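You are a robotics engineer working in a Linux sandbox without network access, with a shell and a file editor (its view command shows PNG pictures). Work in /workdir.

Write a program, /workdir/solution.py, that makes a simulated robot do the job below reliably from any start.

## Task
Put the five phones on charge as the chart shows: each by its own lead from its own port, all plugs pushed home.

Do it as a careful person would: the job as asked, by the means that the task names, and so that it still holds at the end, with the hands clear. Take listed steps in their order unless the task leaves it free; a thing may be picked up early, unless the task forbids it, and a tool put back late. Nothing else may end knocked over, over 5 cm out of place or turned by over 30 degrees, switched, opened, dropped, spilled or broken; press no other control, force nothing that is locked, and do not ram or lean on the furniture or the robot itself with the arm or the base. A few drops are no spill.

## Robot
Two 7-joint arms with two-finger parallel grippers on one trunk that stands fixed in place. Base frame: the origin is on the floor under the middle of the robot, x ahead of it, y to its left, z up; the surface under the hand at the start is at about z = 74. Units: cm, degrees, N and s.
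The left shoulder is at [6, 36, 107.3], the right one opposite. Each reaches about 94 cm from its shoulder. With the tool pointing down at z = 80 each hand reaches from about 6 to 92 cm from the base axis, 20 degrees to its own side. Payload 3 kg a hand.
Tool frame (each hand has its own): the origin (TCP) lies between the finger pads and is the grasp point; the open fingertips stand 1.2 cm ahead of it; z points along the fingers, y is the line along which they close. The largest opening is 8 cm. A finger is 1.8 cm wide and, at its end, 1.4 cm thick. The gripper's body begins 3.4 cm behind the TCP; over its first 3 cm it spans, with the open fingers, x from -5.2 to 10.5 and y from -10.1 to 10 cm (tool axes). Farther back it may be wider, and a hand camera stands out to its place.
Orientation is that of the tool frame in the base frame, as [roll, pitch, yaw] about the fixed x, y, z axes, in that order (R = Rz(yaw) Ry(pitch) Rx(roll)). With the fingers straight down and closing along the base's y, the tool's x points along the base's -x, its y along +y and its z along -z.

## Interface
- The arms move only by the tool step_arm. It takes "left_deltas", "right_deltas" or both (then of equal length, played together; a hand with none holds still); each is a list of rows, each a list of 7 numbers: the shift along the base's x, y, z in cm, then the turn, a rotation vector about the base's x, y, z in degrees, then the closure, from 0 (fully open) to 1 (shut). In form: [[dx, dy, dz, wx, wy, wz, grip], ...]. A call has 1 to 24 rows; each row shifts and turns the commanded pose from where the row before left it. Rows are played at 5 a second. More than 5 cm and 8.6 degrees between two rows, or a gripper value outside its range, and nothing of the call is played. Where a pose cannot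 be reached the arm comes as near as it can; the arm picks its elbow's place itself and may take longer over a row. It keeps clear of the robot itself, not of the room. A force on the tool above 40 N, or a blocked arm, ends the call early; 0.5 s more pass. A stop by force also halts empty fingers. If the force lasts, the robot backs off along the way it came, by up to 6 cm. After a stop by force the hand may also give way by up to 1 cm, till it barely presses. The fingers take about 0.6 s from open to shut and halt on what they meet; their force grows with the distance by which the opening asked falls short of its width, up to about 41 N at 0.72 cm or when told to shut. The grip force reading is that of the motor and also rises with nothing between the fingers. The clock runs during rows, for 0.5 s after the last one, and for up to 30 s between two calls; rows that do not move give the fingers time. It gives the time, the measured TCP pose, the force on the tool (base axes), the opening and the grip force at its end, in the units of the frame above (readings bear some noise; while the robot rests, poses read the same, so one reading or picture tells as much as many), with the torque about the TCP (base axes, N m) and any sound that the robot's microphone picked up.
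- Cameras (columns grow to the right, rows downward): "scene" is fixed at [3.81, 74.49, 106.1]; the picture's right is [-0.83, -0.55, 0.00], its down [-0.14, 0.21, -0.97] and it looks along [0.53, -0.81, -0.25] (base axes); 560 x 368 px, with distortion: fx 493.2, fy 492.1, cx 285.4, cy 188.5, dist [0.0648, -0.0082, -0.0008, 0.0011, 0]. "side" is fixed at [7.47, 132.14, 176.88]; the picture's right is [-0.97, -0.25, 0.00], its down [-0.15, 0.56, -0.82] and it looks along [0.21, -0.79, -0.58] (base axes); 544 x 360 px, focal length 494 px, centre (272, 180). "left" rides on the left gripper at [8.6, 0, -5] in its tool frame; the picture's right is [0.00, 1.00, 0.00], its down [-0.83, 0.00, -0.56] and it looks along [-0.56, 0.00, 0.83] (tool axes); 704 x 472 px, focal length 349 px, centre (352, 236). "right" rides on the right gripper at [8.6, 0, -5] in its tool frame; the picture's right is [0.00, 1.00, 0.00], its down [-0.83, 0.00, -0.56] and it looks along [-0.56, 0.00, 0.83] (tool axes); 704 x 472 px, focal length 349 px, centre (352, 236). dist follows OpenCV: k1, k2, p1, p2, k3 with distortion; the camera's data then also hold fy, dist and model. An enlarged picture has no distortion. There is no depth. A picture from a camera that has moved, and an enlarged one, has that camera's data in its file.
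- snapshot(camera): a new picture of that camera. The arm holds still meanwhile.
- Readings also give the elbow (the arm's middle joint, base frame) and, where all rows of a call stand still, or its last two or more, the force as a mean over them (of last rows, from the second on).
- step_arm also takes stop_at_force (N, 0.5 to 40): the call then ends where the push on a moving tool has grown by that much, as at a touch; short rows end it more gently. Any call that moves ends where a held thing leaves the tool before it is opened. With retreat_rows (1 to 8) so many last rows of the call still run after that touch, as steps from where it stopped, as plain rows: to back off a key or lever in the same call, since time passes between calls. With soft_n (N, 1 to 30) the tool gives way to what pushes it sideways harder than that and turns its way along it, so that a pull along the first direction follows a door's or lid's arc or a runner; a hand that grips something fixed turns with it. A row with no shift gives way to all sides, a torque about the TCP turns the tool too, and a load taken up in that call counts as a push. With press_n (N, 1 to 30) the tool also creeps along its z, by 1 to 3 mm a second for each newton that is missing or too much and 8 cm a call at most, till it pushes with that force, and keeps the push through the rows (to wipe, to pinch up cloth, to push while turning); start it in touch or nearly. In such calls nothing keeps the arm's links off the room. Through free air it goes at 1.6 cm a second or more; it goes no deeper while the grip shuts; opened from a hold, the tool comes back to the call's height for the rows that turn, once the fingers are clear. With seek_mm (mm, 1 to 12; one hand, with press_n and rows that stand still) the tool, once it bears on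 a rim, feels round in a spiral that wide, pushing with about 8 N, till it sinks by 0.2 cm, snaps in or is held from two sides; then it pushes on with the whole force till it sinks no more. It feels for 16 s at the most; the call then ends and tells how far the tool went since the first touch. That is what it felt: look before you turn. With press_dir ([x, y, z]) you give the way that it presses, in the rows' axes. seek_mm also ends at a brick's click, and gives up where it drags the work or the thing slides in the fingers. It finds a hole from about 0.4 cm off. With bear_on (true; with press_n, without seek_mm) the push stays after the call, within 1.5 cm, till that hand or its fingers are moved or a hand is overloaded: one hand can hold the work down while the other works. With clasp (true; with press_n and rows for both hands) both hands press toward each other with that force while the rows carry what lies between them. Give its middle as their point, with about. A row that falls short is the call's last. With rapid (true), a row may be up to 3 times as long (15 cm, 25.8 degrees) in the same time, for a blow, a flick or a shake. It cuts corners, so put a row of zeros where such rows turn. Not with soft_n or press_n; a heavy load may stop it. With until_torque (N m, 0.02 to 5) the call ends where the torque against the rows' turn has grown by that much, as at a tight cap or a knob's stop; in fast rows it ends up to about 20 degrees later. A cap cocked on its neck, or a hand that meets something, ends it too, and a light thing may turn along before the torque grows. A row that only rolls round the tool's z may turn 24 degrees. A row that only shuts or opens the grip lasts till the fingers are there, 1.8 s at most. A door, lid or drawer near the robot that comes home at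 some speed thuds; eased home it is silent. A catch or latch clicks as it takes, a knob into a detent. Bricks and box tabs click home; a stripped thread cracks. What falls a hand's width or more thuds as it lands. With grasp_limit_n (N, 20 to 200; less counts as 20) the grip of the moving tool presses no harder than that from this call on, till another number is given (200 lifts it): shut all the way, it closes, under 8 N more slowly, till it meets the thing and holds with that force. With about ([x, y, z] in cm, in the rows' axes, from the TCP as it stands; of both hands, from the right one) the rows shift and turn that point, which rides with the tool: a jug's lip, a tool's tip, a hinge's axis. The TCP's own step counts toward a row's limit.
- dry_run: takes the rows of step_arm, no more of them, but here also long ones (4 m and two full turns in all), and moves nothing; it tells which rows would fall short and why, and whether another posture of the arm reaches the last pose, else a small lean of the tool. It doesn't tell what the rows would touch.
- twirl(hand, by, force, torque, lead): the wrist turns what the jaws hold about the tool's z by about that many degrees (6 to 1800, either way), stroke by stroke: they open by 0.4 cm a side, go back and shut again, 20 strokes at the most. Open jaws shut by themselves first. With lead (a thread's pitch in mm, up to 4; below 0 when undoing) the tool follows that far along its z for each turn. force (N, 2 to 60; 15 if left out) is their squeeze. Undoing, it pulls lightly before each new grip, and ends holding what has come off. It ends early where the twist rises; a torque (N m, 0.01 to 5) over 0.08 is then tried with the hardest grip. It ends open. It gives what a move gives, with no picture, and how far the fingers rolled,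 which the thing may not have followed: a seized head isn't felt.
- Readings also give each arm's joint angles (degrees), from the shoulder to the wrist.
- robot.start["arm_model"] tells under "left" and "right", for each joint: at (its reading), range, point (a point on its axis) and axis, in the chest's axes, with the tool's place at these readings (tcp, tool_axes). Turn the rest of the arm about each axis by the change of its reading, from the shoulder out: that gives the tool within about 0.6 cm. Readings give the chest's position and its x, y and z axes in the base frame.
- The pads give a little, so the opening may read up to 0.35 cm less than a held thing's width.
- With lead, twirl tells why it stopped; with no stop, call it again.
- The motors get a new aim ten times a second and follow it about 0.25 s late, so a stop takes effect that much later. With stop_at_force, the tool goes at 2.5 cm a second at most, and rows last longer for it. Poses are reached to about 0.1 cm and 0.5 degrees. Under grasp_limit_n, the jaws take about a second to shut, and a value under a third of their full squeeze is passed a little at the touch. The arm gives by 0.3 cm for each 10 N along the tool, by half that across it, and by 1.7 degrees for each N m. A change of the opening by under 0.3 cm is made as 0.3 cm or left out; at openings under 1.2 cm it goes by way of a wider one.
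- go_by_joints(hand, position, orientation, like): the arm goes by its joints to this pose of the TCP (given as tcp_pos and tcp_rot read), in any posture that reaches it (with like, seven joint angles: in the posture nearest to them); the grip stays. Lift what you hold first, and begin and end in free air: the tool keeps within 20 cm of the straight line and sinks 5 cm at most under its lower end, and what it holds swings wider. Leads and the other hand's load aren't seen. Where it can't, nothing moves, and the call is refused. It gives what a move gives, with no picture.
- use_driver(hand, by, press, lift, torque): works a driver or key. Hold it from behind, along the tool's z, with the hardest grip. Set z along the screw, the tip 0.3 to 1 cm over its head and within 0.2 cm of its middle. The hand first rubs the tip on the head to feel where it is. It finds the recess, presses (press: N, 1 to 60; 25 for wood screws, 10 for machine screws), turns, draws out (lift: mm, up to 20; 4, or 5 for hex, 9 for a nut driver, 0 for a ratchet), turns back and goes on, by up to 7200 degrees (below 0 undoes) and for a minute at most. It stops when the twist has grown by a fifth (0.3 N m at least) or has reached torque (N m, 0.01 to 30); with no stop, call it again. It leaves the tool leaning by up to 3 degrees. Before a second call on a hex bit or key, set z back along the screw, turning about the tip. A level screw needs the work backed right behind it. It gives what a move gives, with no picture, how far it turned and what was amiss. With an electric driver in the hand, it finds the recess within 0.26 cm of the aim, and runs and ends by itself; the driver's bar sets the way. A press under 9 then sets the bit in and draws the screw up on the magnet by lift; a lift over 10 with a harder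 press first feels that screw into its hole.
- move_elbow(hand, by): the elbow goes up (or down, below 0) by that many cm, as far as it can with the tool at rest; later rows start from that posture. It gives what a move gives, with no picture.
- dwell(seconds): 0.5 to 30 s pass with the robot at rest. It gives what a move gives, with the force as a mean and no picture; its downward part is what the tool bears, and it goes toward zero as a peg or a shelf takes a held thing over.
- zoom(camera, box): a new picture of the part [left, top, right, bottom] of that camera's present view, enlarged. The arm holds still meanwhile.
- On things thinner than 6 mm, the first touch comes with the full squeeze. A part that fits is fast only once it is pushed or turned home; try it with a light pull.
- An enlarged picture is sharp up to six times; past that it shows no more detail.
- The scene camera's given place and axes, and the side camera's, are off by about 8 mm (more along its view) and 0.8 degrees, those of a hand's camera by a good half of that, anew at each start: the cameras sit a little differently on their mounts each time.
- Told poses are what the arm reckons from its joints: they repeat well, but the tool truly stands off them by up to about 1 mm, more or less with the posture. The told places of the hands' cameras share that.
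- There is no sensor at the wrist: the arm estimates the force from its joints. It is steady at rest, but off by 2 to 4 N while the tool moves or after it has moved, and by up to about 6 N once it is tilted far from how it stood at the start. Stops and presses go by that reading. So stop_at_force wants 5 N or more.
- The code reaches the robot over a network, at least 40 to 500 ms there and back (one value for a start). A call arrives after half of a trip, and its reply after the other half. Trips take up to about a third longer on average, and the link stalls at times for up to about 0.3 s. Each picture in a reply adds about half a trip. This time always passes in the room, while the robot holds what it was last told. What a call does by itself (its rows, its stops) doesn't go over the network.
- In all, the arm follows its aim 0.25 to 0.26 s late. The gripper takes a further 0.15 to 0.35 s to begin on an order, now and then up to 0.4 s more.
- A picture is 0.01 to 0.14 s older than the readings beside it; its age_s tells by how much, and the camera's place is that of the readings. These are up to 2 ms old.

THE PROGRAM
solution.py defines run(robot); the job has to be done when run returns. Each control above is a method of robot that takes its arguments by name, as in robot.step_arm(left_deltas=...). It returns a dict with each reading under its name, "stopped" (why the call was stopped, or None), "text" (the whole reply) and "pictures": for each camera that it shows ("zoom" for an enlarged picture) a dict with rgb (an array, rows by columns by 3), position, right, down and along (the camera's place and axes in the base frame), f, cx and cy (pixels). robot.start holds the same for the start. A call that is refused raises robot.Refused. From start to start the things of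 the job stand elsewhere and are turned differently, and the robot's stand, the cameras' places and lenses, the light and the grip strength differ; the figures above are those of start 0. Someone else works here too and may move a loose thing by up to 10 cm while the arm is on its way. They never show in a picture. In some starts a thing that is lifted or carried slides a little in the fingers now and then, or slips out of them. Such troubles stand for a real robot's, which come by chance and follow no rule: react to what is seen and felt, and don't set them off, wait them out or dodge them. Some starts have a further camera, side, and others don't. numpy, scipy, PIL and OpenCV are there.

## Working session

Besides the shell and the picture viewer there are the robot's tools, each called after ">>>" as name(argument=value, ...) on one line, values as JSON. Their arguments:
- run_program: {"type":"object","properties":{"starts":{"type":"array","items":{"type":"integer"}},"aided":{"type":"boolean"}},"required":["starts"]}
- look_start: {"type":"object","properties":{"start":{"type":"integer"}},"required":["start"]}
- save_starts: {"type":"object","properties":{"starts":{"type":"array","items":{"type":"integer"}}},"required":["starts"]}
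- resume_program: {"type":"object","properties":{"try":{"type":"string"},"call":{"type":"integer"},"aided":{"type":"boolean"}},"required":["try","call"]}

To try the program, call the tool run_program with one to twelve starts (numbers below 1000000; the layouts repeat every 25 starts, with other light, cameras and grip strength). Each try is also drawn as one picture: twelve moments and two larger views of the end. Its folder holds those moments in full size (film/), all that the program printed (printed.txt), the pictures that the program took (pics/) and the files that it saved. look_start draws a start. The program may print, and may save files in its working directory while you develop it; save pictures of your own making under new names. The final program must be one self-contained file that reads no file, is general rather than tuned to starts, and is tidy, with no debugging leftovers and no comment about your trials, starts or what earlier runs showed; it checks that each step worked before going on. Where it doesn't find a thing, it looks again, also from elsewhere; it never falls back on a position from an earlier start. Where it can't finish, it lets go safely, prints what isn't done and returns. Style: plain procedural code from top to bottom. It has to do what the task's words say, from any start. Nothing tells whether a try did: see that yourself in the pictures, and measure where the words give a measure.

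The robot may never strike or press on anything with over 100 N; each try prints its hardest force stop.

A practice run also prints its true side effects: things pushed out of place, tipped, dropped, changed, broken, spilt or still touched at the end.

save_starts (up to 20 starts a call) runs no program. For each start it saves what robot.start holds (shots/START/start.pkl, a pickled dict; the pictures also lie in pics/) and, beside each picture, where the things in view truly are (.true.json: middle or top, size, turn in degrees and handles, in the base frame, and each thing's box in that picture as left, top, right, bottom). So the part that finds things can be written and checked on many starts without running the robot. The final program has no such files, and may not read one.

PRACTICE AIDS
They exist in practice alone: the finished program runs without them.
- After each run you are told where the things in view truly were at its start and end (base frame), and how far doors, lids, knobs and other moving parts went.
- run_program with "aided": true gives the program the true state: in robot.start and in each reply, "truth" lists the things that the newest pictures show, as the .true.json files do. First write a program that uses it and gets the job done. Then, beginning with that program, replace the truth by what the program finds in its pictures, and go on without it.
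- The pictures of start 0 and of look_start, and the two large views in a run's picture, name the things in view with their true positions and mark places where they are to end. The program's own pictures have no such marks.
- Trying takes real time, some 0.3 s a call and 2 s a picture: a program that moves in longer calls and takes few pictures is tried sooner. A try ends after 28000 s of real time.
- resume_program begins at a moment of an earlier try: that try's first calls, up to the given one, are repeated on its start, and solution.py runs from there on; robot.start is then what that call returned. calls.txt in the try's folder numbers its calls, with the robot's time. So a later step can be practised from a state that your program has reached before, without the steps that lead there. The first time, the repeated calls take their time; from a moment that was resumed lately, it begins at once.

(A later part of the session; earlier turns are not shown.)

View /workdir/runs/050_start13418/film.png

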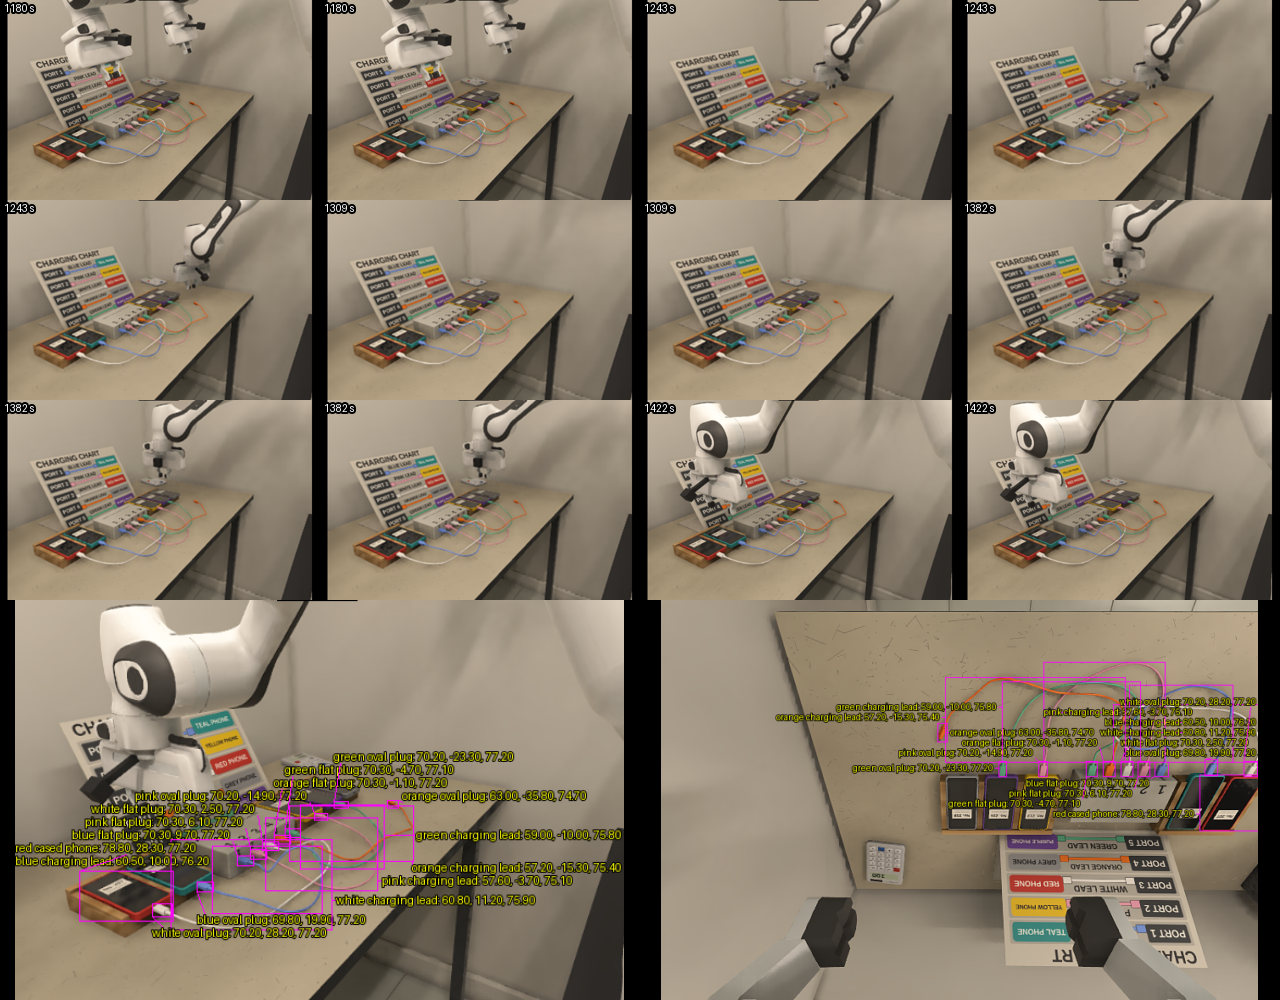

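```bash
cd /workdir && ls -la exp*.py && cat exp10.py; echo ------; cat exp9.py; for d in 047 048 049; do echo == $d; cat runs/${d}_start13418/log.txt | cut -c1-200 | head -80; done
```

```text
-rw-r--r-- 1 agent agent 3248 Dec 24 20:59 exp1.py
-rw-r--r-- 1 agent agent 2422 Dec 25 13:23 exp10.py
-rw-r--r-- 1 agent agent 2211 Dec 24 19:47 exp2.py
-rw-r--r-- 1 agent agent  818 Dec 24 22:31 exp3.py
-rw-r--r-- 1 agent agent 2586 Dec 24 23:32 exp4.py
-rw-r--r-- 1 agent agent 1457 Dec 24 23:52 exp5.py
-rw-r--r-- 1 agent agent 1587 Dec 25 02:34 exp6.py
-rw-r--r-- 1 agent agent  405 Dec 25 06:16 exp7.py
-rw-r--r-- 1 agent agent  987 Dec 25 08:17 exp8.py
-rw-r--r-- 1 agent agent  481 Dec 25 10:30 exp9.py
def roll_v(job, hand, end, hold, narrow, travel, force, back, wide):
    size = PLUGS[end[1]]
    width, middle = size["width"], raised(hold.pose * [1, 1, 1, 1, 0, 0], TABLE + TIP)
    side = np.r_[heading(middle[3] + 90), 0, 0, 0]
    set_opening(job, hand, width + 0.6)
    pic = picture(job, hand, HELD_BOX)
    lean = fit_held_plug(pic, pic, end[1], rolls=(-60, -40, 40, 60))
    side *= np.sign(lean[5])
    over = raised(middle, middle[2] + width + 0.7)
    move(job, hand, over, over - ((width - narrow) / 2 + 0.55) * side)
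    set_opening(job, hand, width - narrow)
    shift(job, hand, -1.4 * UP, 0.15, stop_at_force=5)
    z = lambda: round(hand_pose(job, hand)[2] - middle[2], 2)
    for _ in range(travel):
        if z() > 0.3:
            shift(job, hand, 0.7 * side[:3], 0.1, press_n=force)
    say('  rolled', z(), job.reading[hand + '_force'])
    picture(job, hand, HELD_BOX)
    if z() > 0.3:
        play(job, {hand: [still_row(job, hand)] * 10}, press_n=28)
        say('  harder', z(), job.reading[hand + '_gripper_width'])
    picture(job, hand, HELD_BOX)
    shift(job, hand, 0.12 * UP, 0.5)
    set_opening(job, hand, 0.0)
    pic = picture(job, hand, HELD_BOX)
    fit_held_plug(pic, pic, end[1], (GRIP_BACK, 0, -0.7))

def _go(robot):
    job=DEV.job=SimpleNamespace(robot=Spy(robot),reading=robot.start,**pickle.loads(RESUME[1])); DEV.calls=RESUME[0]
    job.reading=robot.dwell(seconds=0.5); DEV.calls+=1
    view=overview(job); plugs=loose_plugs(job,view)
    end=[e for e in plugs if plugs[e].width<1.15][0]; plug=plugs[end]; hand=able_hands(job,view,end,plugs)[0]
    home=plug.place+[-2,0,0]; hold=plug_hold(job,view,plug,hand)
    for variant in VARIANTS:
        say('VARIANT',variant)
        close=close_look(job,hand,hold.pose,hold.opening,0.6)
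        plug=[p for p in close.plugs if p.lead==end[0]][0]
        hold=plug_hold(job,close,plug,hand)
        job.closure[hand]=1.0-hold.opening/FULL_OPENING
        lower(job,hand,hold.pose); grip_plug(job,hand,hold)
        if job.reading[hand+'_gripper_width']<1.0: roll_v(job,hand,end,hold,*variant)
        hold.pose=pose_at([home[0],home[1],TABLE+TIP+0.3],-20)
        move(job,hand,raised(hand_pose(job,hand),TABLE+3),raised(hold.pose,TABLE+3),hold.pose)
        let_go(job,hand)
VARIANTS=[(0.2,4,18,0,0),(0.15,4,14,0,0),(0.25,4,22,0,0),(0.2,4,18,0,0),(0.15,4,18,0,0),(0.2,4,24,0,0),(0.2,4,18,0,0),(0.15,4,14,0,0),(0.25,4,22,0,0)]
------

def _go(robot):
    job=DEV.job=SimpleNamespace(robot=Spy(robot),reading=robot.start,**pickle.loads(RESUME[1])); DEV.calls=200
    job.seated={(l,'flat') for l in('green','orange','pink')}; job.snapped=set(job.seated)
    job.tries=Counter({('pink','flat'):3,('pink','oval'):2,('green','flat'):1,('orange','flat'):2,('blue','flat'):1})
    job.reading=robot.dwell(seconds=0.5)
    for h in HANDS: job.closure[h]=1-job.reading[h+'_gripper_width']/8.03
    DEV.cap=45
    work(job)
== 047
[665 1184] overview seated 9 o(-8,-31,-14,1.0) | oO1.5
[665 1184] VARIANT (0.4, 0.55, 3, 10)
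[673 1198]    lower [ -7.77 -31.22   1.3  -15.     0.     0.  ] left 0.02 
[674 1200]    width 0.7
[676 1201]    fit [ 0.35  0.16 -0.53  0.   45.  ] [(([ 0.08,  0.37, -0.55]), 0)]
[678 1205]   opening 0.83
[679 1207]   touch 1.36
[681 1210]   rolled 1.09 [-0.7, 1.1, 5.5]
[682 1213]   rolled 0.82 [-3.1, -5.2, 9.8]
[683 1215]   rolled 0.82 [-0.5, -5.2, 8.9]
[685 1219]   opened 0.81 1.2
[687 1222]   more 0.22
[689 1225]    width 1.17
[690 1225]    fit [  0.06  -0.    -0.66   0.   -40.  ] [(([-0.04,  0.09, -0.8 ]), 0)]
[692 1230] VARIANT (0.4, 0.55, 4, 10)
[700 1241]    lower [ -7.65 -29.73   1.3   -6.     0.     0.  ] left 0.03 
[701 1242]    width 0.73
[703 1244]    fit [ 0.42  0.09 -0.61  1.5  45.  ] [(([ 0.08,  0.32, -0.6 ]), 0)]
[705 1248]   opening 0.83
[706 1250]   touch 1.37
[708 1253]   rolled 1.05 [-3.0, 2.1, 6.6]
[709 1255]   rolled 0.82 [-2.4, -5.5, 9.9]
[710 1258]   rolled 0.82 [-2.8, -7.8, 8.1]
[711 1260]   rolled 0.82 [-2.3, -9.5, 10.7]
[713 1263]   opened 0.06 1.3
[716 1267]    width 1.22
[717 1267]    fit [ -0.01  -0.01  -0.55  -1.5  -20.  ] [(([-0.01,  0.06, -0.71]), -1)]
[719 1273] VARIANT (0.6, 0.6, 3, 10)
== 048
[665 1184] overview seated 9 o(-8,-31,-14,1.0) | oO1.5
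[665 1184] VARIANT (0.4, 4, 10, 0, -0.05)
[673 1199]    lower [ -7.79 -31.27   1.3  -15.     0.     0.  ] left 0.02 
[674 1200]    width 0.73
[676 1202]    fit [ 0.41  0.11 -0.59  0.5  45.  ] [(([ 0.08,  0.28, -0.58]), 0)]
[683 1218]   rolled 0.82 [-2.2, -5.8, 10.3]
[685 1222]   opened 0.82 1.2
[687 1225]   more 0.8 1.51
[689 1227]    width 0.0
[690 1227]    fit [ 0.2   0.01 -0.77 24.5   5.  ] [(([-0.02,  0.05, -1.61]), 0)]
[693 1235] VARIANT (0.4, 3, 10, 0, 0.1)
[701 1246]    lower [ -7.8  -29.88   1.3   -9.     0.     0.  ] left -0.02 
[702 1247]    width 0.73
[704 1248]    fit [ 0.24  0.07 -0.58  1.   65.  ] [(([ 0.03,  0.19, -0.56]), 0)]
[710 1262]   rolled 0.82 [-2.0, -8.6, 10.3]
[712 1265]   opened 0.06 1.38
[715 1267]       STOPPED stopped in row 1 (right hand): the force on the tool passed its limit at 40 N (the reading ['roll_v', 'set_opening'] [0.9, -0.6, 0.3] [-4.4, -0.4, 5.1]
[715 1268]    width 0.73
[716 1268]    fit [ 0.53 -0.19 -0.17  3.5   5.  ] [(([ 0.29,  0.1 , -0.29]), 0)]
[719 1275] VARIANT (0.25, 4, 10, 0, 0.05)
[727 1286]    lower [ -9.4  -31.28   1.3  -19.     0.     0.  ] left 0.01 
[728 1287]    width 0.73
[730 1288]    fit [ 0.18  0.1  -0.63  0.5  65.  ] [(([-0.15,  0.18, -0.6 ]), 0)]
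[737 1305]   rolled 0.75 [-4.0, -7.9, 10.4]
[739 1308]   opened 0.75 1.4
[741 1311]   more 0.04 1.69
[743 1312]       STOPPED stopped in row 1 (right hand): the force on the tool passed its limit at 40 N (the reading ['roll_v', 'set_opening'] [0.6, -0.1, -0.6] [-2.3, -0.6, 1.3]
[743 1313]    width 1.35
[744 1313]    fit [ 0.29 -0.04 -0.38  5.5  15.  ] [(([ 0.08,  0.18, -0.53]), 1)]
[747 1320] VARIANT (0.4, 4, 18, 0, -0.05)
[755 1331]    lower [ -8.29 -28.39   1.3   -2.     0.     0.  ] left -0.02 
[756 1333]    width 0.7
[758 1334]    fit [ 0.22  0.12 -0.58  0.5  65.  ] [(([-0.09,  0.28, -0.54]), 0)]
[765 1350]   rolled 0.82 [-0.3, -12.2, 16.5]
[767 1353]   opened 0.05 1.3
[770 1356]    width 1.22
[771 1356]    fit [ -0.07  -0.    -0.49  -2.   -20.  ] [(([-0.12,  0.13, -0.61]), -2)]
[774 1363] VARIANT (0.4, 4, 10, 0.15, 0.0)
[782 1374]    lower [-10.19 -31.43   1.3  -12.     0.     0.  ] left 0.01 
[783 1376]    width 0.7
[785 1377]    fit [ 0.3   0.14 -0.57  0.5  45.  ] [(([-0.06,  0.33, -0.57]), 0)]
[793 1394]   rolled 0.81 [-2.3, -4.7, 10.4]
[795 1398]   opened 0.82 1.25
[797 1400]   more 0.82 1.56
[799 1403]    width 0.0
[800 1403]    fit [ -0.34   0.03  -1.41 -23.     0.  ] [(([-0.14, -0.01, -1.6 ]), 0)]
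[801 1403]       STOPPED stopped in row 3 (right hand): the force on the tool passed its limit at 40 N (the reading ['run', '_go'] [0.2, 0.2, 1.6] [-1.5, 0.8, 0.6]
[803 1409] VARIANT (0.4, 3, 22, 0, 0.0)
[811 1420]    lower [-10.1  -30.42   1.3  -11.     0.     0.  ] left 0.06 
[812 1421]    width 0.73
[814 1423]    fit [ 0.24  0.06 -0.62  2.   45.  ] [(([-0.07,  0.23, -0.63]), 0)]
[820 1437]   rolled 0.79 [-8.1, -15.2, 23.7]
[822 1440]   opened 0.05 1.3
[825 1443]    width 1.2
[826 1443]    fit [  0.06  -0.01  -0.51  -3.5  -15.  ] [(([ 0.07,  0.06, -0.61]), -3)]
[829 1451] VARIANT (0.2, 3, 18, 0, 0.1)
[837 1461]    lower [ -9.7  -31.13   1.3  -13.     0.     0.  ] left 0.04 
[838 1463]    width 0.7
[840 1464]    fit [ 0.16  0.12 -0.52  0.5  45.  ] [(([-0.05,  0.3 , -0.6 ]), 0)]
[844 1471]       STOPPED stopped in row 6 (right hand): the force on the tool passed its limit at 40 N (the reading ['roll_v', 'shift'] [-0.7, -1.7, 1.3] [0.1, -2.3, 2.7]
[846 1478]   rolled 0.04 [-6.5, -10.2, 19.7]
[848 1481]   opened 0.04 1.27
[851 1484]    width 1.2
[852 1484]    fit [-0.14 -0.   -0.7  -0.5   0.  ] [(([-0.15,  0.07, -0.79]), 0)]
[855 1491] VARIANT (0.6, 4, 14, 0, 0.05)
[863 1502]    lower [-10.1  -31.07   1.3  -11.     0.     0.  ] left 0.00 
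[864 1503]    width 0.73
[866 1505]    fit [ 0.35  0.08 -0.53  0.   45.  ] [(([ 0.03,  0.27, -0.52]), 0)]
[873 1521]   rolled 0.82 [-2.8, -9.6, 14.9]
[875 1524]   opened 0.05 1.33
[878 1527]    width 0.7
[879 1527]    fit [ 0.37 -0.07 -0.52  5.   45.  ] [(([-0.01,  0.07, -0.64]), 0)]
[881 1531]       STOPPED stopped in row 1 (right hand): the force on the tool passed its limit at 40 N (the reading ['let_go', 'set_opening'] [0.3, -0.5, -0.8] [-0.7, -0.6, 0.4]
== 049
[665 1184] overview seated 9 o(-8,-31,-14,1.0) | oO1.5
[665 1184] VARIANT (0.2, 4, 18, 0, 0)
[672 1199]    lower [ -7.74 -31.29   1.3  -16.     0.     0.  ] left 0.11 
[673 1201]    width 0.7
[675 1202]    fit [ 0.32  0.13 -0.57  0.5  45.  ] [(([ 0.06,  0.24, -0.58]), 0)]
[681 1216]   rolled 0.06 [-4.3, -4.5, 15.9]
[685 1220]    width 1.17
[686 1220]    fit [-0.09 -0.   -0.71 -0.5   0.  ] [(([-0.19,  0.09, -0.82]), 0)]
[687 1220]       STOPPED stopped in row 3 (right hand): the force on the tool passed its limit at 40 N (the reading ['run', '_go'] [-0.4, -1.4, 1.0] [-0.9, -1.5, -0.5]
[689 1227] VARIANT (0.15, 4, 14, 0, 0)
[697 1237]    lower [-10.08 -31.22   1.3  -14.     0.     0.  ] left -0.03 
[698 1239]    width 0.7
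[700 1240]    fit [ 0.29  0.12 -0.47 -0.5  45.  ] [(([ 0.01,  0.29, -0.54]), 0)]
[707 1254]       STOPPED stopped in row 6 (right hand): the force on the tool passed its limit at 40 N (the reading ['roll_v', 'shift'] [0.7, 0.8, 0.6] [-1.8, 0.4, 1.1]
[707 1256]   rolled 0.04 [-1.8, 0.4, 1.1]
[711 1259]    width 1.2
[712 1259]    fit [-0.13 -0.   -0.69 -0.5   0.  ] [(([-0.17,  0.14, -0.8 ]), 0)]
[715 1266] VARIANT (0.25, 4, 22, 0, 0)
[723 1277]    lower [-10.25 -31.32   1.3  -14.     0.     0.  ] left -0.04 
[724 1278]    width 0.7
[726 1280]    fit [ 0.39  0.14 -0.5   1.   45.  ] [(([ 0.05,  0.35, -0.52]), 0)]
[730 1286]       STOPPED stopped in row 6 (right hand): the force on the tool passed its limit at 40 N (the reading ['roll_v', 'shift'] [0.3, -1.2, 1.3] [-1.5, -1.5, 2.8]
[733 1293]       STOPPED stopped in row 8 (right hand): the force on the tool passed its limit at 40 N (the reading ['roll_v', 'shift'] [-1.4, -1.6, 1.1] [-2.2, -1.5, 1.0]
[733 1296]   rolled 0.06 [-2.2, -1.5, 1.0]
[737 1299]    width 1.2
[738 1299]    fit [-0.07 -0.   -0.7  -0.5   0.  ] [(([-0.16,  0.08, -0.82]), 0)]
[741 1306] VARIANT (0.2, 4, 18, 0, 0)
[749 1317]    lower [ -9.79 -31.03   1.3  -10.     0.     0.  ] left 0.00 
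[750 1318]    width 0.7
[752 1319]    fit [ 0.27  0.15 -0.58  0.5  45.  ] [(([-0.05,  0.33, -0.57]), 0)]
[758 1333]   rolled 0.03 [-5.7, -10.1, 16.3]
[762 1337]    width 1.2
[763 1337]    fit [-0.07 -0.   -0.71 -0.5   0.  ] [(([-0.15,  0.08, -0.8 ]), 0)]
[764 1337]       STOPPED stopped in row 4 (right hand): the force on the tool passed its limit at 40 N (the reading ['run', '_go'] [-0.3, 0.1, -0.3] [-0.2, -0.1, 1.1]
[766 1344] VARIANT (0.15, 4, 18, 0, 0)
[774 1355]    lower [-10.05 -31.15   1.3  -11.     0.     0.  ] left -0.02 
[775 1356]    width 0.7
[777 1358]    fit [ 0.18  0.14 -0.56  0.5  65.  ] [(([-0.05,  0.17, -0.56]), 0)]
[781 1364]       STOPPED stopped in row 6 (right hand): the force on the tool passed its limit at 40 N (the reading ['roll_v', 'shift'] [-1.0, -0.2, 1.7] [0.1, -0.9, 2.9]
[783 1371]   rolled 0.05 [-7.2, -8.9, 15.4]
[787 1375]    width 1.17
[788 1375]    fit [-0.14 -0.   -0.7  -0.5   0.  ] [(([-0.16,  0.07, -0.81]), 0)]
[791 1383] VARIANT (0.2, 4, 24, 0, 0)
[799 1393]    lower [ -9.99 -31.08   1.3   -9.     0.     0.  ] left 0.06 
[800 1394]    width 0.73
[802 1396]    fit [  0.27  -0.17  -0.65   2.   -40.  ] [(([-0.1 , -0.32, -0.61]), 0)]
[808 1410]   rolled 0.05 [-8.6, 9.3, 24.2]
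[811 1410]       STOPPED stopped in row 1 (right hand): the force on the tool passed its limit at 40 N (the reading ['roll_v', 'shift'] [1.5, -0.2, -0.7] [-1.9, -0.4, 0.6]
[812 1414]    width 1.2
[813 1414]    fit [-0.08 -0.   -0.72 -0.5   0.  ] [(([-0.15,  0.13, -0.82]), 0)]
[816 1421] VARIANT (0.2, 4, 18, 0, 0)
[824 1432]    lower [ -9.49 -30.76   1.3  -13.     0.     0.  ] left -0.04 
[825 1433]    width 0.7
[827 1434]    fit [ 0.16  0.09 -0.59  1.5  65.  ] [(([-0.17,  0.18, -0.53]), 0)]
[833 1448]   rolled 0.06 [-5.2, -9.6, 16.7]
[837 1452]    width 1.17
[838 1452]    fit [-0.19 -0.   -0.71 -0.5   0.  ] [(([-0.32,  0.09, -0.81]), 0)]
[839 1452]       STOPPED stopped in row 3 (right hand): the force on the tool passed its limit at 40 N (the reading ['run', '_go'] [0.3, -0.1, 1.3] [-1.2, -0.7, 0.9]
[841 1459] VARIANT (0.15, 4, 14, 0, 0)
[849 1469]    lower [ -9.95 -30.74   1.3  -10.     0.     0.  ] left -0.02 
[850 1471]    width 0.7
[852 1472]    fit [ 0.38  0.15 -0.62  1.   65.  ] [(([-0.03,  0.23, -0.51]), 0)]
[858 1486]   rolled 0.05 [-4.1, -9.7, 12.1]
[862 1490]    width 1.2
[863 1490]    fit [-0.08 -0.   -0.68 -0.5   0.  ] [(([-0.08,  0.09, -0.83]), 0)]
[864 1490]       STOPPED stopped in row 4 (right hand): the force on the tool passed its limit at 40 N (the reading ['run', '_go'] [0.1, 0.5, 0.9] [-0.7, -0.7, 1.5]
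[866 1497] VARIANT (0.25, 4, 22, 0, 0)
[874 1508]    lower [-10.   -31.07   1.3  -14.     0.     0.  ] left 0.05 
[875 1510]    width 0.7
[877 1511]    fit [ 0.29  0.05 -0.62  1.   65.  ] [(([ 0.01,  0.15, -0.58]), 0)]
[881 1517]       STOPPED stopped in row 6 (right hand): the force on the tool passed its limit at 40 N (the reading ['roll_v', 'shift'] [1.4, -0.6, -0.9] [-0.1, -1.5, 3.2]
[883 1524]   rolled 0.04 [-4.9, -9.1, 20.8]
[887 1528]    width 1.2
[888 1528]    fit [-0.02 -0.   -0.67 -1.    0.  ] [(([-0.05,  0.03, -0.83]), 0)]
[889 1528]       STOPPED stopped in row 3 (right hand): the force on the tool passed its limit at 40 N (the reading ['run', '_go'] [1.0, -0.1, 1.9] [0.5, -1.2, 0.1]
```

```bash
cd /workdir && sed -n 670,715p runs/050_start13418/calls.txt | cut -c1-260; wc -l runs/050_start13418/calls.txt; ls runs/050_start13418 | head -50
```

```text
670 1193.9 s step_arm
671 1195.2 s step_arm
672 1196.6 s step_arm
673 1198.6 s step_arm
674 1200.1 s step_arm
675 1201.4 s step_arm
676 1201.8 s zoom
677 1204.1 s step_arm
678 1205.5 s step_arm
679 1207.7 s step_arm
680 1210.1 s step_arm
681 1212.6 s step_arm
682 1215.2 s step_arm
683 1217.2 s step_arm
684 1218.7 s step_arm
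685 1221.9 s step_arm
686 1223.2 s step_arm
687 1225.8 s step_arm
688 1227.3 s step_arm
689 1229.6 s step_arm
690 1231.8 s go_by_joints
691 1234.1 s go_by_joints
692 1234.5 s snapshot
693 1235.1 s snapshot
694 1239.1 s go_by_joints
695 1241.2 s go_by_joints
696 1242.7 s step_arm
697 1243.0 s snapshot
698 1244.8 s step_arm
699 1246.0 s step_arm
700 1247.5 s step_arm
701 1249.5 s step_arm
702 1250.9 s step_arm
703 1252.4 s step_arm
704 1252.8 s zoom
705 1254.7 s step_arm
706 1256.0 s step_arm
707 1258.4 s step_arm
708 1260.5 s step_arm
709 1263.0 s step_arm
710 1265.0 s step_arm
711 1266.8 s step_arm
712 1269.5 s step_arm
713 1270.8 s step_arm
714 1273.5 s step_arm
715 1274.9 s step_arm
814 runs/050_start13418/calls.txt
calls.txt
film
film.png
g724.pkl
g728.pkl
g732.pkl
g736.pkl
g740.pkl
g744.pkl
g748.pkl
g752.pkl
g756.pkl
g782.pkl
g786.pkl
g790.pkl
g794.pkl
g798.pkl
g802.pkl
g806.pkl
g810.pkl
g814.pkl
log.txt
p664_left.pkl
p665_right.pkl
p669_right.pkl
p676_right.pkl
p692_left.pkl
p693_right.pkl
p697_right.pkl
p704_right.pkl
p719_left.pkl
p720_right.pkl
p724_right.pkl
p728_right.pkl
p732_right.pkl
p736_right.pkl
p740_left.pkl
p744_left.pkl
p748_left.pkl
p752_left.pkl
p756_left.pkl
p777_left.pkl
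p778_right.pkl
p782_right.pkl
p786_right.pkl
p790_right.pkl
p794_right.pkl
p798_left.pkl
p802_left.pkl
p806_left.pkl
```

```bash
cd /workdir && cat > exp11.py <<'EOF'
def roll_v(job, hand, end, hold, back, unload):
    width = PLUGS[end[1]]["width"]
    middle = raised(pose_at(hold.pose[:3] - back * heading(hold.pose[3]), hold.pose[3]), TABLE + TIP)
    side = np.r_[heading(middle[3] + 90), 0, 0, 0]
    set_opening(job, hand, width + 0.6)
    pic = picture(job, hand, HELD_BOX)
    side *= np.sign(fit_held_plug(pic, pic, end[1], rolls=(-60, -40, 40, 60))[5])
    over = raised(middle, middle[2] + width + 0.7)
    move(job, hand, over, over - ((width - WEDGE) / 2 + 0.55) * side)
    set_opening(job, hand, width - WEDGE)
    shift(job, hand, -1.4 * UP, 0.15, stop_at_force=5)
    z = lambda: round(hand_pose(job, hand)[2] - middle[2], 2)
    for _ in range(4):
        if z() > 0.3:
            shift(job, hand, 0.7 * side[:3], 0.1, press_n=15)
    say('  rolled', z(), job.reading[hand + '_force'], job.reading[hand + '_gripper_width'])
    if unload == 'press':
        play(job, {hand: [still_row(job, hand)] * 6}, press_n=5)
    else:
        shift(job, hand, unload * UP, 0.5)
    say('  unloaded', z(), job.reading[hand + '_force'], job.reading[hand + '_gripper_width'])
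    set_opening(job, hand, 0.0)
    measure_hold(job, hand, 22)

def _go(robot):
    job=DEV.job=SimpleNamespace(robot=Spy(robot),reading=robot.start,**pickle.loads(RESUME[1])); DEV.calls=RESUME[0]
    job.reading=robot.dwell(seconds=0.5); DEV.calls+=1
    view=overview(job); plugs=loose_plugs(job,view)
    end=[e for e in plugs if plugs[e].width<1.15][0]; plug=plugs[end]; hand=able_hands(job,view,end,plugs)[0]
    home=plug.place+[-2,0,0]; hold=plug_hold(job,view,plug,hand)
    for variant in VARIANTS:
        say('VARIANT',variant)
        close=close_look(job,hand,hold.pose,hold.opening,0.6)
        plug=[p for p in close.plugs if p.lead==end[0]][0]
        hold=plug_hold(job,close,plug,hand)
        job.closure[hand]=1.0-hold.opening/FULL_OPENING
        lower(job,hand,hold.pose); grip_plug(job,hand,hold)
        if job.reading[hand+'_gripper_width']<1.0: roll_v(job,hand,end,hold,*variant)
        hold.pose=pose_at([home[0],home[1],TABLE+TIP+0.3],-20)
        move(job,hand,raised(hand_pose(job,hand),TABLE+3),raised(hold.pose,TABLE+3),hold.pose)
        let_go(job,hand)
VARIANTS=[(0.25,0.12),(0,'press'),(0.25,0.2),(0.25,'press'),(0.25,0.12),(0,0.2),(0.25,0.2),(0.25,'press'),(0.25,0.12)]
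EOF
python3 build.py resume runs/046_start13418 660 exp11.py
```

```text
1643 lines
```

>>> resume_program(try="046_start13418", call=660, aided=true)

```text
start 13418: the program ran to its end; ended at 1513 s after 211 calls; force stops 3, the hardest at 40 N; side effects: none; picture: runs/051_start13418/film.png
truly, at the start (base frame, cm): blue charging lead middle [62.8, 6.1, 74.3]; blue flat plug middle [68.4, -19.5, 74.4], turned -169.0 degrees; blue oval plug middle [57.9, 31.8, 74.4], turned 7.0 degrees; pink charging lead middle [63.1, -2.2, 74.4]; pink flat plug middle [67.0, 23.7, 74.7], turned -9.0 degrees; pink oval plug middle [59.7, -28.1, 74.4], turned 172.0 degrees; white charging lead middle [60.3, 9.6, 74.3]; white flat plug middle [57.1, -16.2, 74.4], turned 172.0 degrees; white oval plug middle [63.0, 35.4, 74.4], turned 3.0 degrees; orange charging lead middle [66.1, 7.0, 74.2]; orange flat plug middle [67.7, 33.0, 74.4], turned -3.0 degrees; orange oval plug middle [64.9, -18.9, 74.4], turned -176.0 degrees; green charging lead middle [51.0, -12.4, 74.2]; green flat plug middle [47.2, 13.6, 74.4], turned 9.0 degrees; green oval plug middle [55.0, -38.3, 74.4], turned -171.0 degrees; purple cased phone middle [78.8, -23.3, 77.2], turned -90.0 degrees
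truly, at the end (base frame, cm): blue charging lead middle [60.4, 10.2, 76.3]; blue flat plug middle [70.3, 9.7, 77.2], turned -90.0 degrees; blue oval plug middle [69.8, 19.9, 77.2], turned 90.0 degrees; pink charging lead middle [57.6, -3.7, 75.1]; pink flat plug middle [70.3, 6.1, 77.2], turned -90.0 degrees; pink oval plug middle [70.2, -14.9, 77.2], turned -90.0 degrees; white charging lead middle [60.9, 11.1, 76.0]; white flat plug middle [70.3, 2.5, 77.2], turned -90.0 degrees; white oval plug middle [70.2, 28.2, 77.2], turned -90.0 degrees; orange charging lead middle [56.0, -14.5, 75.4]; orange flat plug middle [70.1, -1.1, 77.2], turned -89.0 degrees; orange oval plug middle [62.0, -33.3, 74.7], turned -105.0 degrees; green charging lead middle [58.9, -9.9, 75.9]; green flat plug middle [70.2, -4.6, 77.2], turned -94.0 degrees; green oval plug middle [70.2, -23.3, 77.2], turned -90.0 degrees; grey cased phone middle [78.8, -31.7, 77.2], turned -90.0 degrees
seated 9 turns 28 t 1512.8 real 433 pressed {} gaps []
```

```bash
cd /workdir && cat runs/051_start13418/log.txt | cut -c1-200
```

```text
[665 1184] overview seated 9 o(-8,-31,-14,1.0) | oO1.5
[665 1184] VARIANT (0.25, 0.12)
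[672 1198]    lower [ -7.79 -31.3    1.3  -16.     0.     0.  ] left -0.01 
[673 1200]    width 0.73
[675 1201]    fit [ 0.35  0.11 -0.5   0.5  45.  ] [(([ 0.07,  0.29, -0.54]), 0)]
[682 1217]   rolled 0.79 [-1.1, -9.7, 14.7] 1.22
[683 1218]   unloaded 0.8 [-1.9, -8.4, 12.1] 1.22
[684 1219]    width 0.0
[684 1219]    held None 29.9
[687 1225] VARIANT (0, 'press')
[695 1235]    lower [ -8.93 -32.13   1.3  -22.     0.     0.  ] left -0.02 
[696 1237]    width 0.7
[698 1238]    fit [ 0.33  0.16 -0.55  0.5  45.  ] [(([-0.06,  0.28, -0.52]), 0)]
[702 1244]       STOPPED stopped in row 6 (right hand): the force on the tool passed its limit at 40 N (the reading ['roll_v', 'shift'] [0.0, -0.6, 1.0] [-0.3, -1.2, -0.2]
[705 1254]   rolled 0.83 [-1.7, -5.3, 15.2] 1.07
[706 1256]   unloaded 0.82 [-1.0, -2.5, 4.9] 1.09
[707 1257]    width 0.0
[707 1257]    held None 30.4
[710 1263] VARIANT (0.25, 0.2)
[718 1273]    lower [ -8.39 -30.63   1.3  -14.     0.     0.  ] left 0.03 
[719 1275]    width 0.7
[721 1276]    fit [ 0.37  0.15 -0.57  3.   45.  ] [(([-0.02,  0.33, -0.52]), 0)]
[726 1285]       STOPPED stopped in row 8 (right hand): the force on the tool passed its limit at 40 N (the reading ['roll_v', 'shift'] [0.2, -1.4, 0.5] [-1.2, -1.2, 1.4]
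[726 1288]   rolled 0.06 [-1.2, -1.2, 1.4] 1.14
[727 1289]   unloaded 0.26 [-0.8, -0.9, -0.9] 1.14
[728 1290]    width 0.75
[728 1290]    held None 25.2
[731 1295] VARIANT (0.25, 'press')
[739 1306]    lower [ -9.5  -31.48   1.3  -14.     0.     0.  ] left 0.01 
[740 1307]    width 0.7
[742 1308]    fit [ 0.27  0.15 -0.51 -0.5  45.  ] [(([ 0.01,  0.26, -0.58]), 0)]
[748 1322]   rolled 0.05 [-2.7, -5.4, 11.5] 1.25
[749 1324]   unloaded 0.05 [0.6, -2.5, 4.7] 1.25
[750 1325]    width 1.2
[751 1325]    fit [ 0.2  -0.   -0.69 -0.5   0.  ] [(([ 0.2 ,  0.04, -0.83]), 0)]
[751 1325]    held (array([ 0.31, -0.  , -0.83, -0.5 ]), -0.14) 34.3
[754 1332] VARIANT (0.25, 0.12)
[762 1342]    lower [ -9.69 -31.42   1.3  -12.     0.     0.  ] left -0.01 
[763 1344]    width 0.7
[765 1345]    fit [ 0.31  0.12 -0.55  7.5  45.  ] [(([ 0.2 ,  0.36, -0.56]), 0)]
[771 1359]   rolled 0.05 [-6.9, -7.8, 15.6] 1.25
[772 1360]   unloaded 0.05 [-2.4, -8.4, 13.1] 1.25
[773 1361]    width 1.2
[774 1361]    fit [ 0.31  0.   -0.69 -0.5   0.  ] [(([ 0.32,  0.06, -0.82]), 0)]
[774 1361]    held (array([ 0.41,  0.  , -0.81, -0.5 ]), -0.12) 33.9
[777 1368] VARIANT (0, 0.2)
[785 1379]    lower [ -9.64 -31.23   1.3  -12.     0.     0.  ] left 0.02 
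[786 1380]    width 0.7
[788 1382]    fit [  0.31   0.16  -0.74 -26.   -40.  ] [(([ 0.04,  0.38, -0.5 ]), 0)]
[794 1392]       STOPPED stopped in row 8 (right hand): the force on the tool passed its limit at 40 N (the reading ['roll_v', 'shift'] [1.6, 0.1, 0.4] [-0.5, 0.5, -0.7]
[794 1395]   rolled 0.05 [-0.5, 0.5, -0.7] 1.12
[795 1396]   unloaded 0.19 [-0.6, 0.2, -0.7] 1.12
[796 1397]    width 0.7
[796 1397]    held None 39.2
[799 1402] VARIANT (0.25, 0.2)
[807 1412]    lower [ -9.54 -31.18   1.3  -15.     0.     0.  ] left 0.01 
[808 1414]    width 0.73
[810 1415]    fit [ 0.16  0.1  -0.49 -1.   45.  ] [(([-0.03,  0.22, -0.6 ]), 0)]
[815 1426]   rolled 0.23 [-0.8, 0.6, 5.2] 1.25
[816 1427]   unloaded 0.24 [-0.4, -0.4, 0.3] 1.25
[817 1428]    width 1.17
[818 1428]    fit [  0.29   0.01  -0.68   0.   -40.  ] [(([ 0.23,  0.16, -0.81]), 0)]
[818 1428]    SQUARE
[824 1439]    width 0.7
[824 1439]    held None 39.2
[827 1444] VARIANT (0.25, 'press')
[835 1454]    lower [ -9.3  -31.31   1.3  -18.     0.     0.  ] left 0.01 
[836 1456]    width 0.7
[838 1457]    fit [ 0.27  0.15 -0.61  1.5  45.  ] [(([ 0.04,  0.29, -0.58]), 0)]
[844 1471]   rolled 0.11 [-0.6, -3.8, 6.4] 1.25
[845 1473]   unloaded 0.11 [-0.7, -2.4, 4.7] 1.25
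[846 1474]    width 1.17
[847 1474]    fit [ 0.23  0.   -0.75 -0.5   0.  ] [(([ 0.23,  0.08, -0.86]), 0)]
[847 1474]    held (array([ 0.31,  0.  , -0.86, -0.5 ]), -0.11) 33.7
[850 1481] VARIANT (0.25, 0.12)
[858 1491]    lower [ -9.75 -31.53   1.3  -17.     0.     0.  ] left -0.03 
[859 1493]    width 0.73
[861 1494]    fit [ 0.2   0.1  -0.47  0.5  65.  ] [(([ 0.1 ,  0.24, -0.51]), 0)]
[866 1505]   rolled 0.06 [-1.2, -2.0, 3.5] 1.17
[867 1506]   unloaded 0.06 [-0.5, -0.3, 1.6] 1.17
[868 1508]    width 0.73
[868 1508]    held None 22.5
```

```bash
cd /workdir && cat ed.py && python3 - <<'EOF'
p='/workdir/src/f_handle.py'
s=open(p).read()
old='''    width = PLUGS[end[1]]["width"]
    middle = raised(pose_at(hold.pose[:3] - 0.25 * heading(hold.pose[3]), hold.pose[3]), TABLE + TIP)
    side = np.r_[heading(middle[3] + 90), 0, 0, 0]
'''
new='''    width = PLUGS[end[1]]["width"]
    middle = raised(pose_at(hold.pose[:3], hold.pose[3]), TABLE + TIP)
    side = np.r_[heading(middle[3] + 90), 0, 0, 0]
'''
assert old in s; s=s.replace(old,new)
old='''    for _ in range(4):
        if hand_pose(job, hand)[2] > middle[2] + 0.3:
            shift(job, hand, 0.7 * side[:3], 0.1, press_n=15)
'''
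new='''    for _ in range(6):
        if hand_pose(job, hand)[2] > middle[2] + 0.3:
            shift(job, hand, 0.7 * side[:3], 0.1, press_n=18)
'''
assert old in s; s=s.replace(old,new)
old='''    if min(clearance(job, middle + sign * 1.6 * side, width) for sign in (-1, 1)) < 0.15:
'''
new='''    if min(clearance(job, middle + sign * 2.0 * side, width) for sign in (-1, 1)) < 0.15:
'''
assert old in s; s=s.replace(old,new)
old='''* (1 if job.tries[end] % 3 else -1)'''
new='''* (1 if job.tries[end] % 4 else -1)'''
assert old in s; s=s.replace(old,new)
open(p,'w').write(s)
EOF
python3 build.py final && awk 'length>120' solution.py | wc -l && python3 -m pyflakes solution.py 2>/dev/null; python3 - <<'EOF'
import ast,re
s=open('/workdir/solution.py').read(); t=ast.parse(s)
names=[]
for n in t.body:
    if isinstance(n,ast.FunctionDef): names.append(n.name)
    elif isinstance(n,ast.Assign):
        for x in ast.walk(n.targets[0]):
            if isinstance(x,ast.Name): names.append(x.id)
    elif isinstance(n,(ast.Import,ast.ImportFrom)):
        names+= [a.asname or a.name for a in n.names]
print([n for n in names if len(re.findall(r'\b'+n+r'\b',s))<2])
EOF
cp -r src src_v052; cp solution.py solution_final_v052.py
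```

```text
import re
def sub(path, old, new, count=1):
    s=open(path).read()
    assert s.count(old)>=1, (path, old[:60])
    open(path,'w').write(s.replace(old,new,count))
def subfn(path, name, new):
    s=open(path).read()
    m=re.search(r'^def '+name+r'\(.*?(?=^\n\n|\Z)', s, re.S|re.M)
    assert m, name
    open(path,'w').write(s[:m.start()]+new.strip('\n')+'\n'+s[m.end():])
1497 lines
0
[]
```

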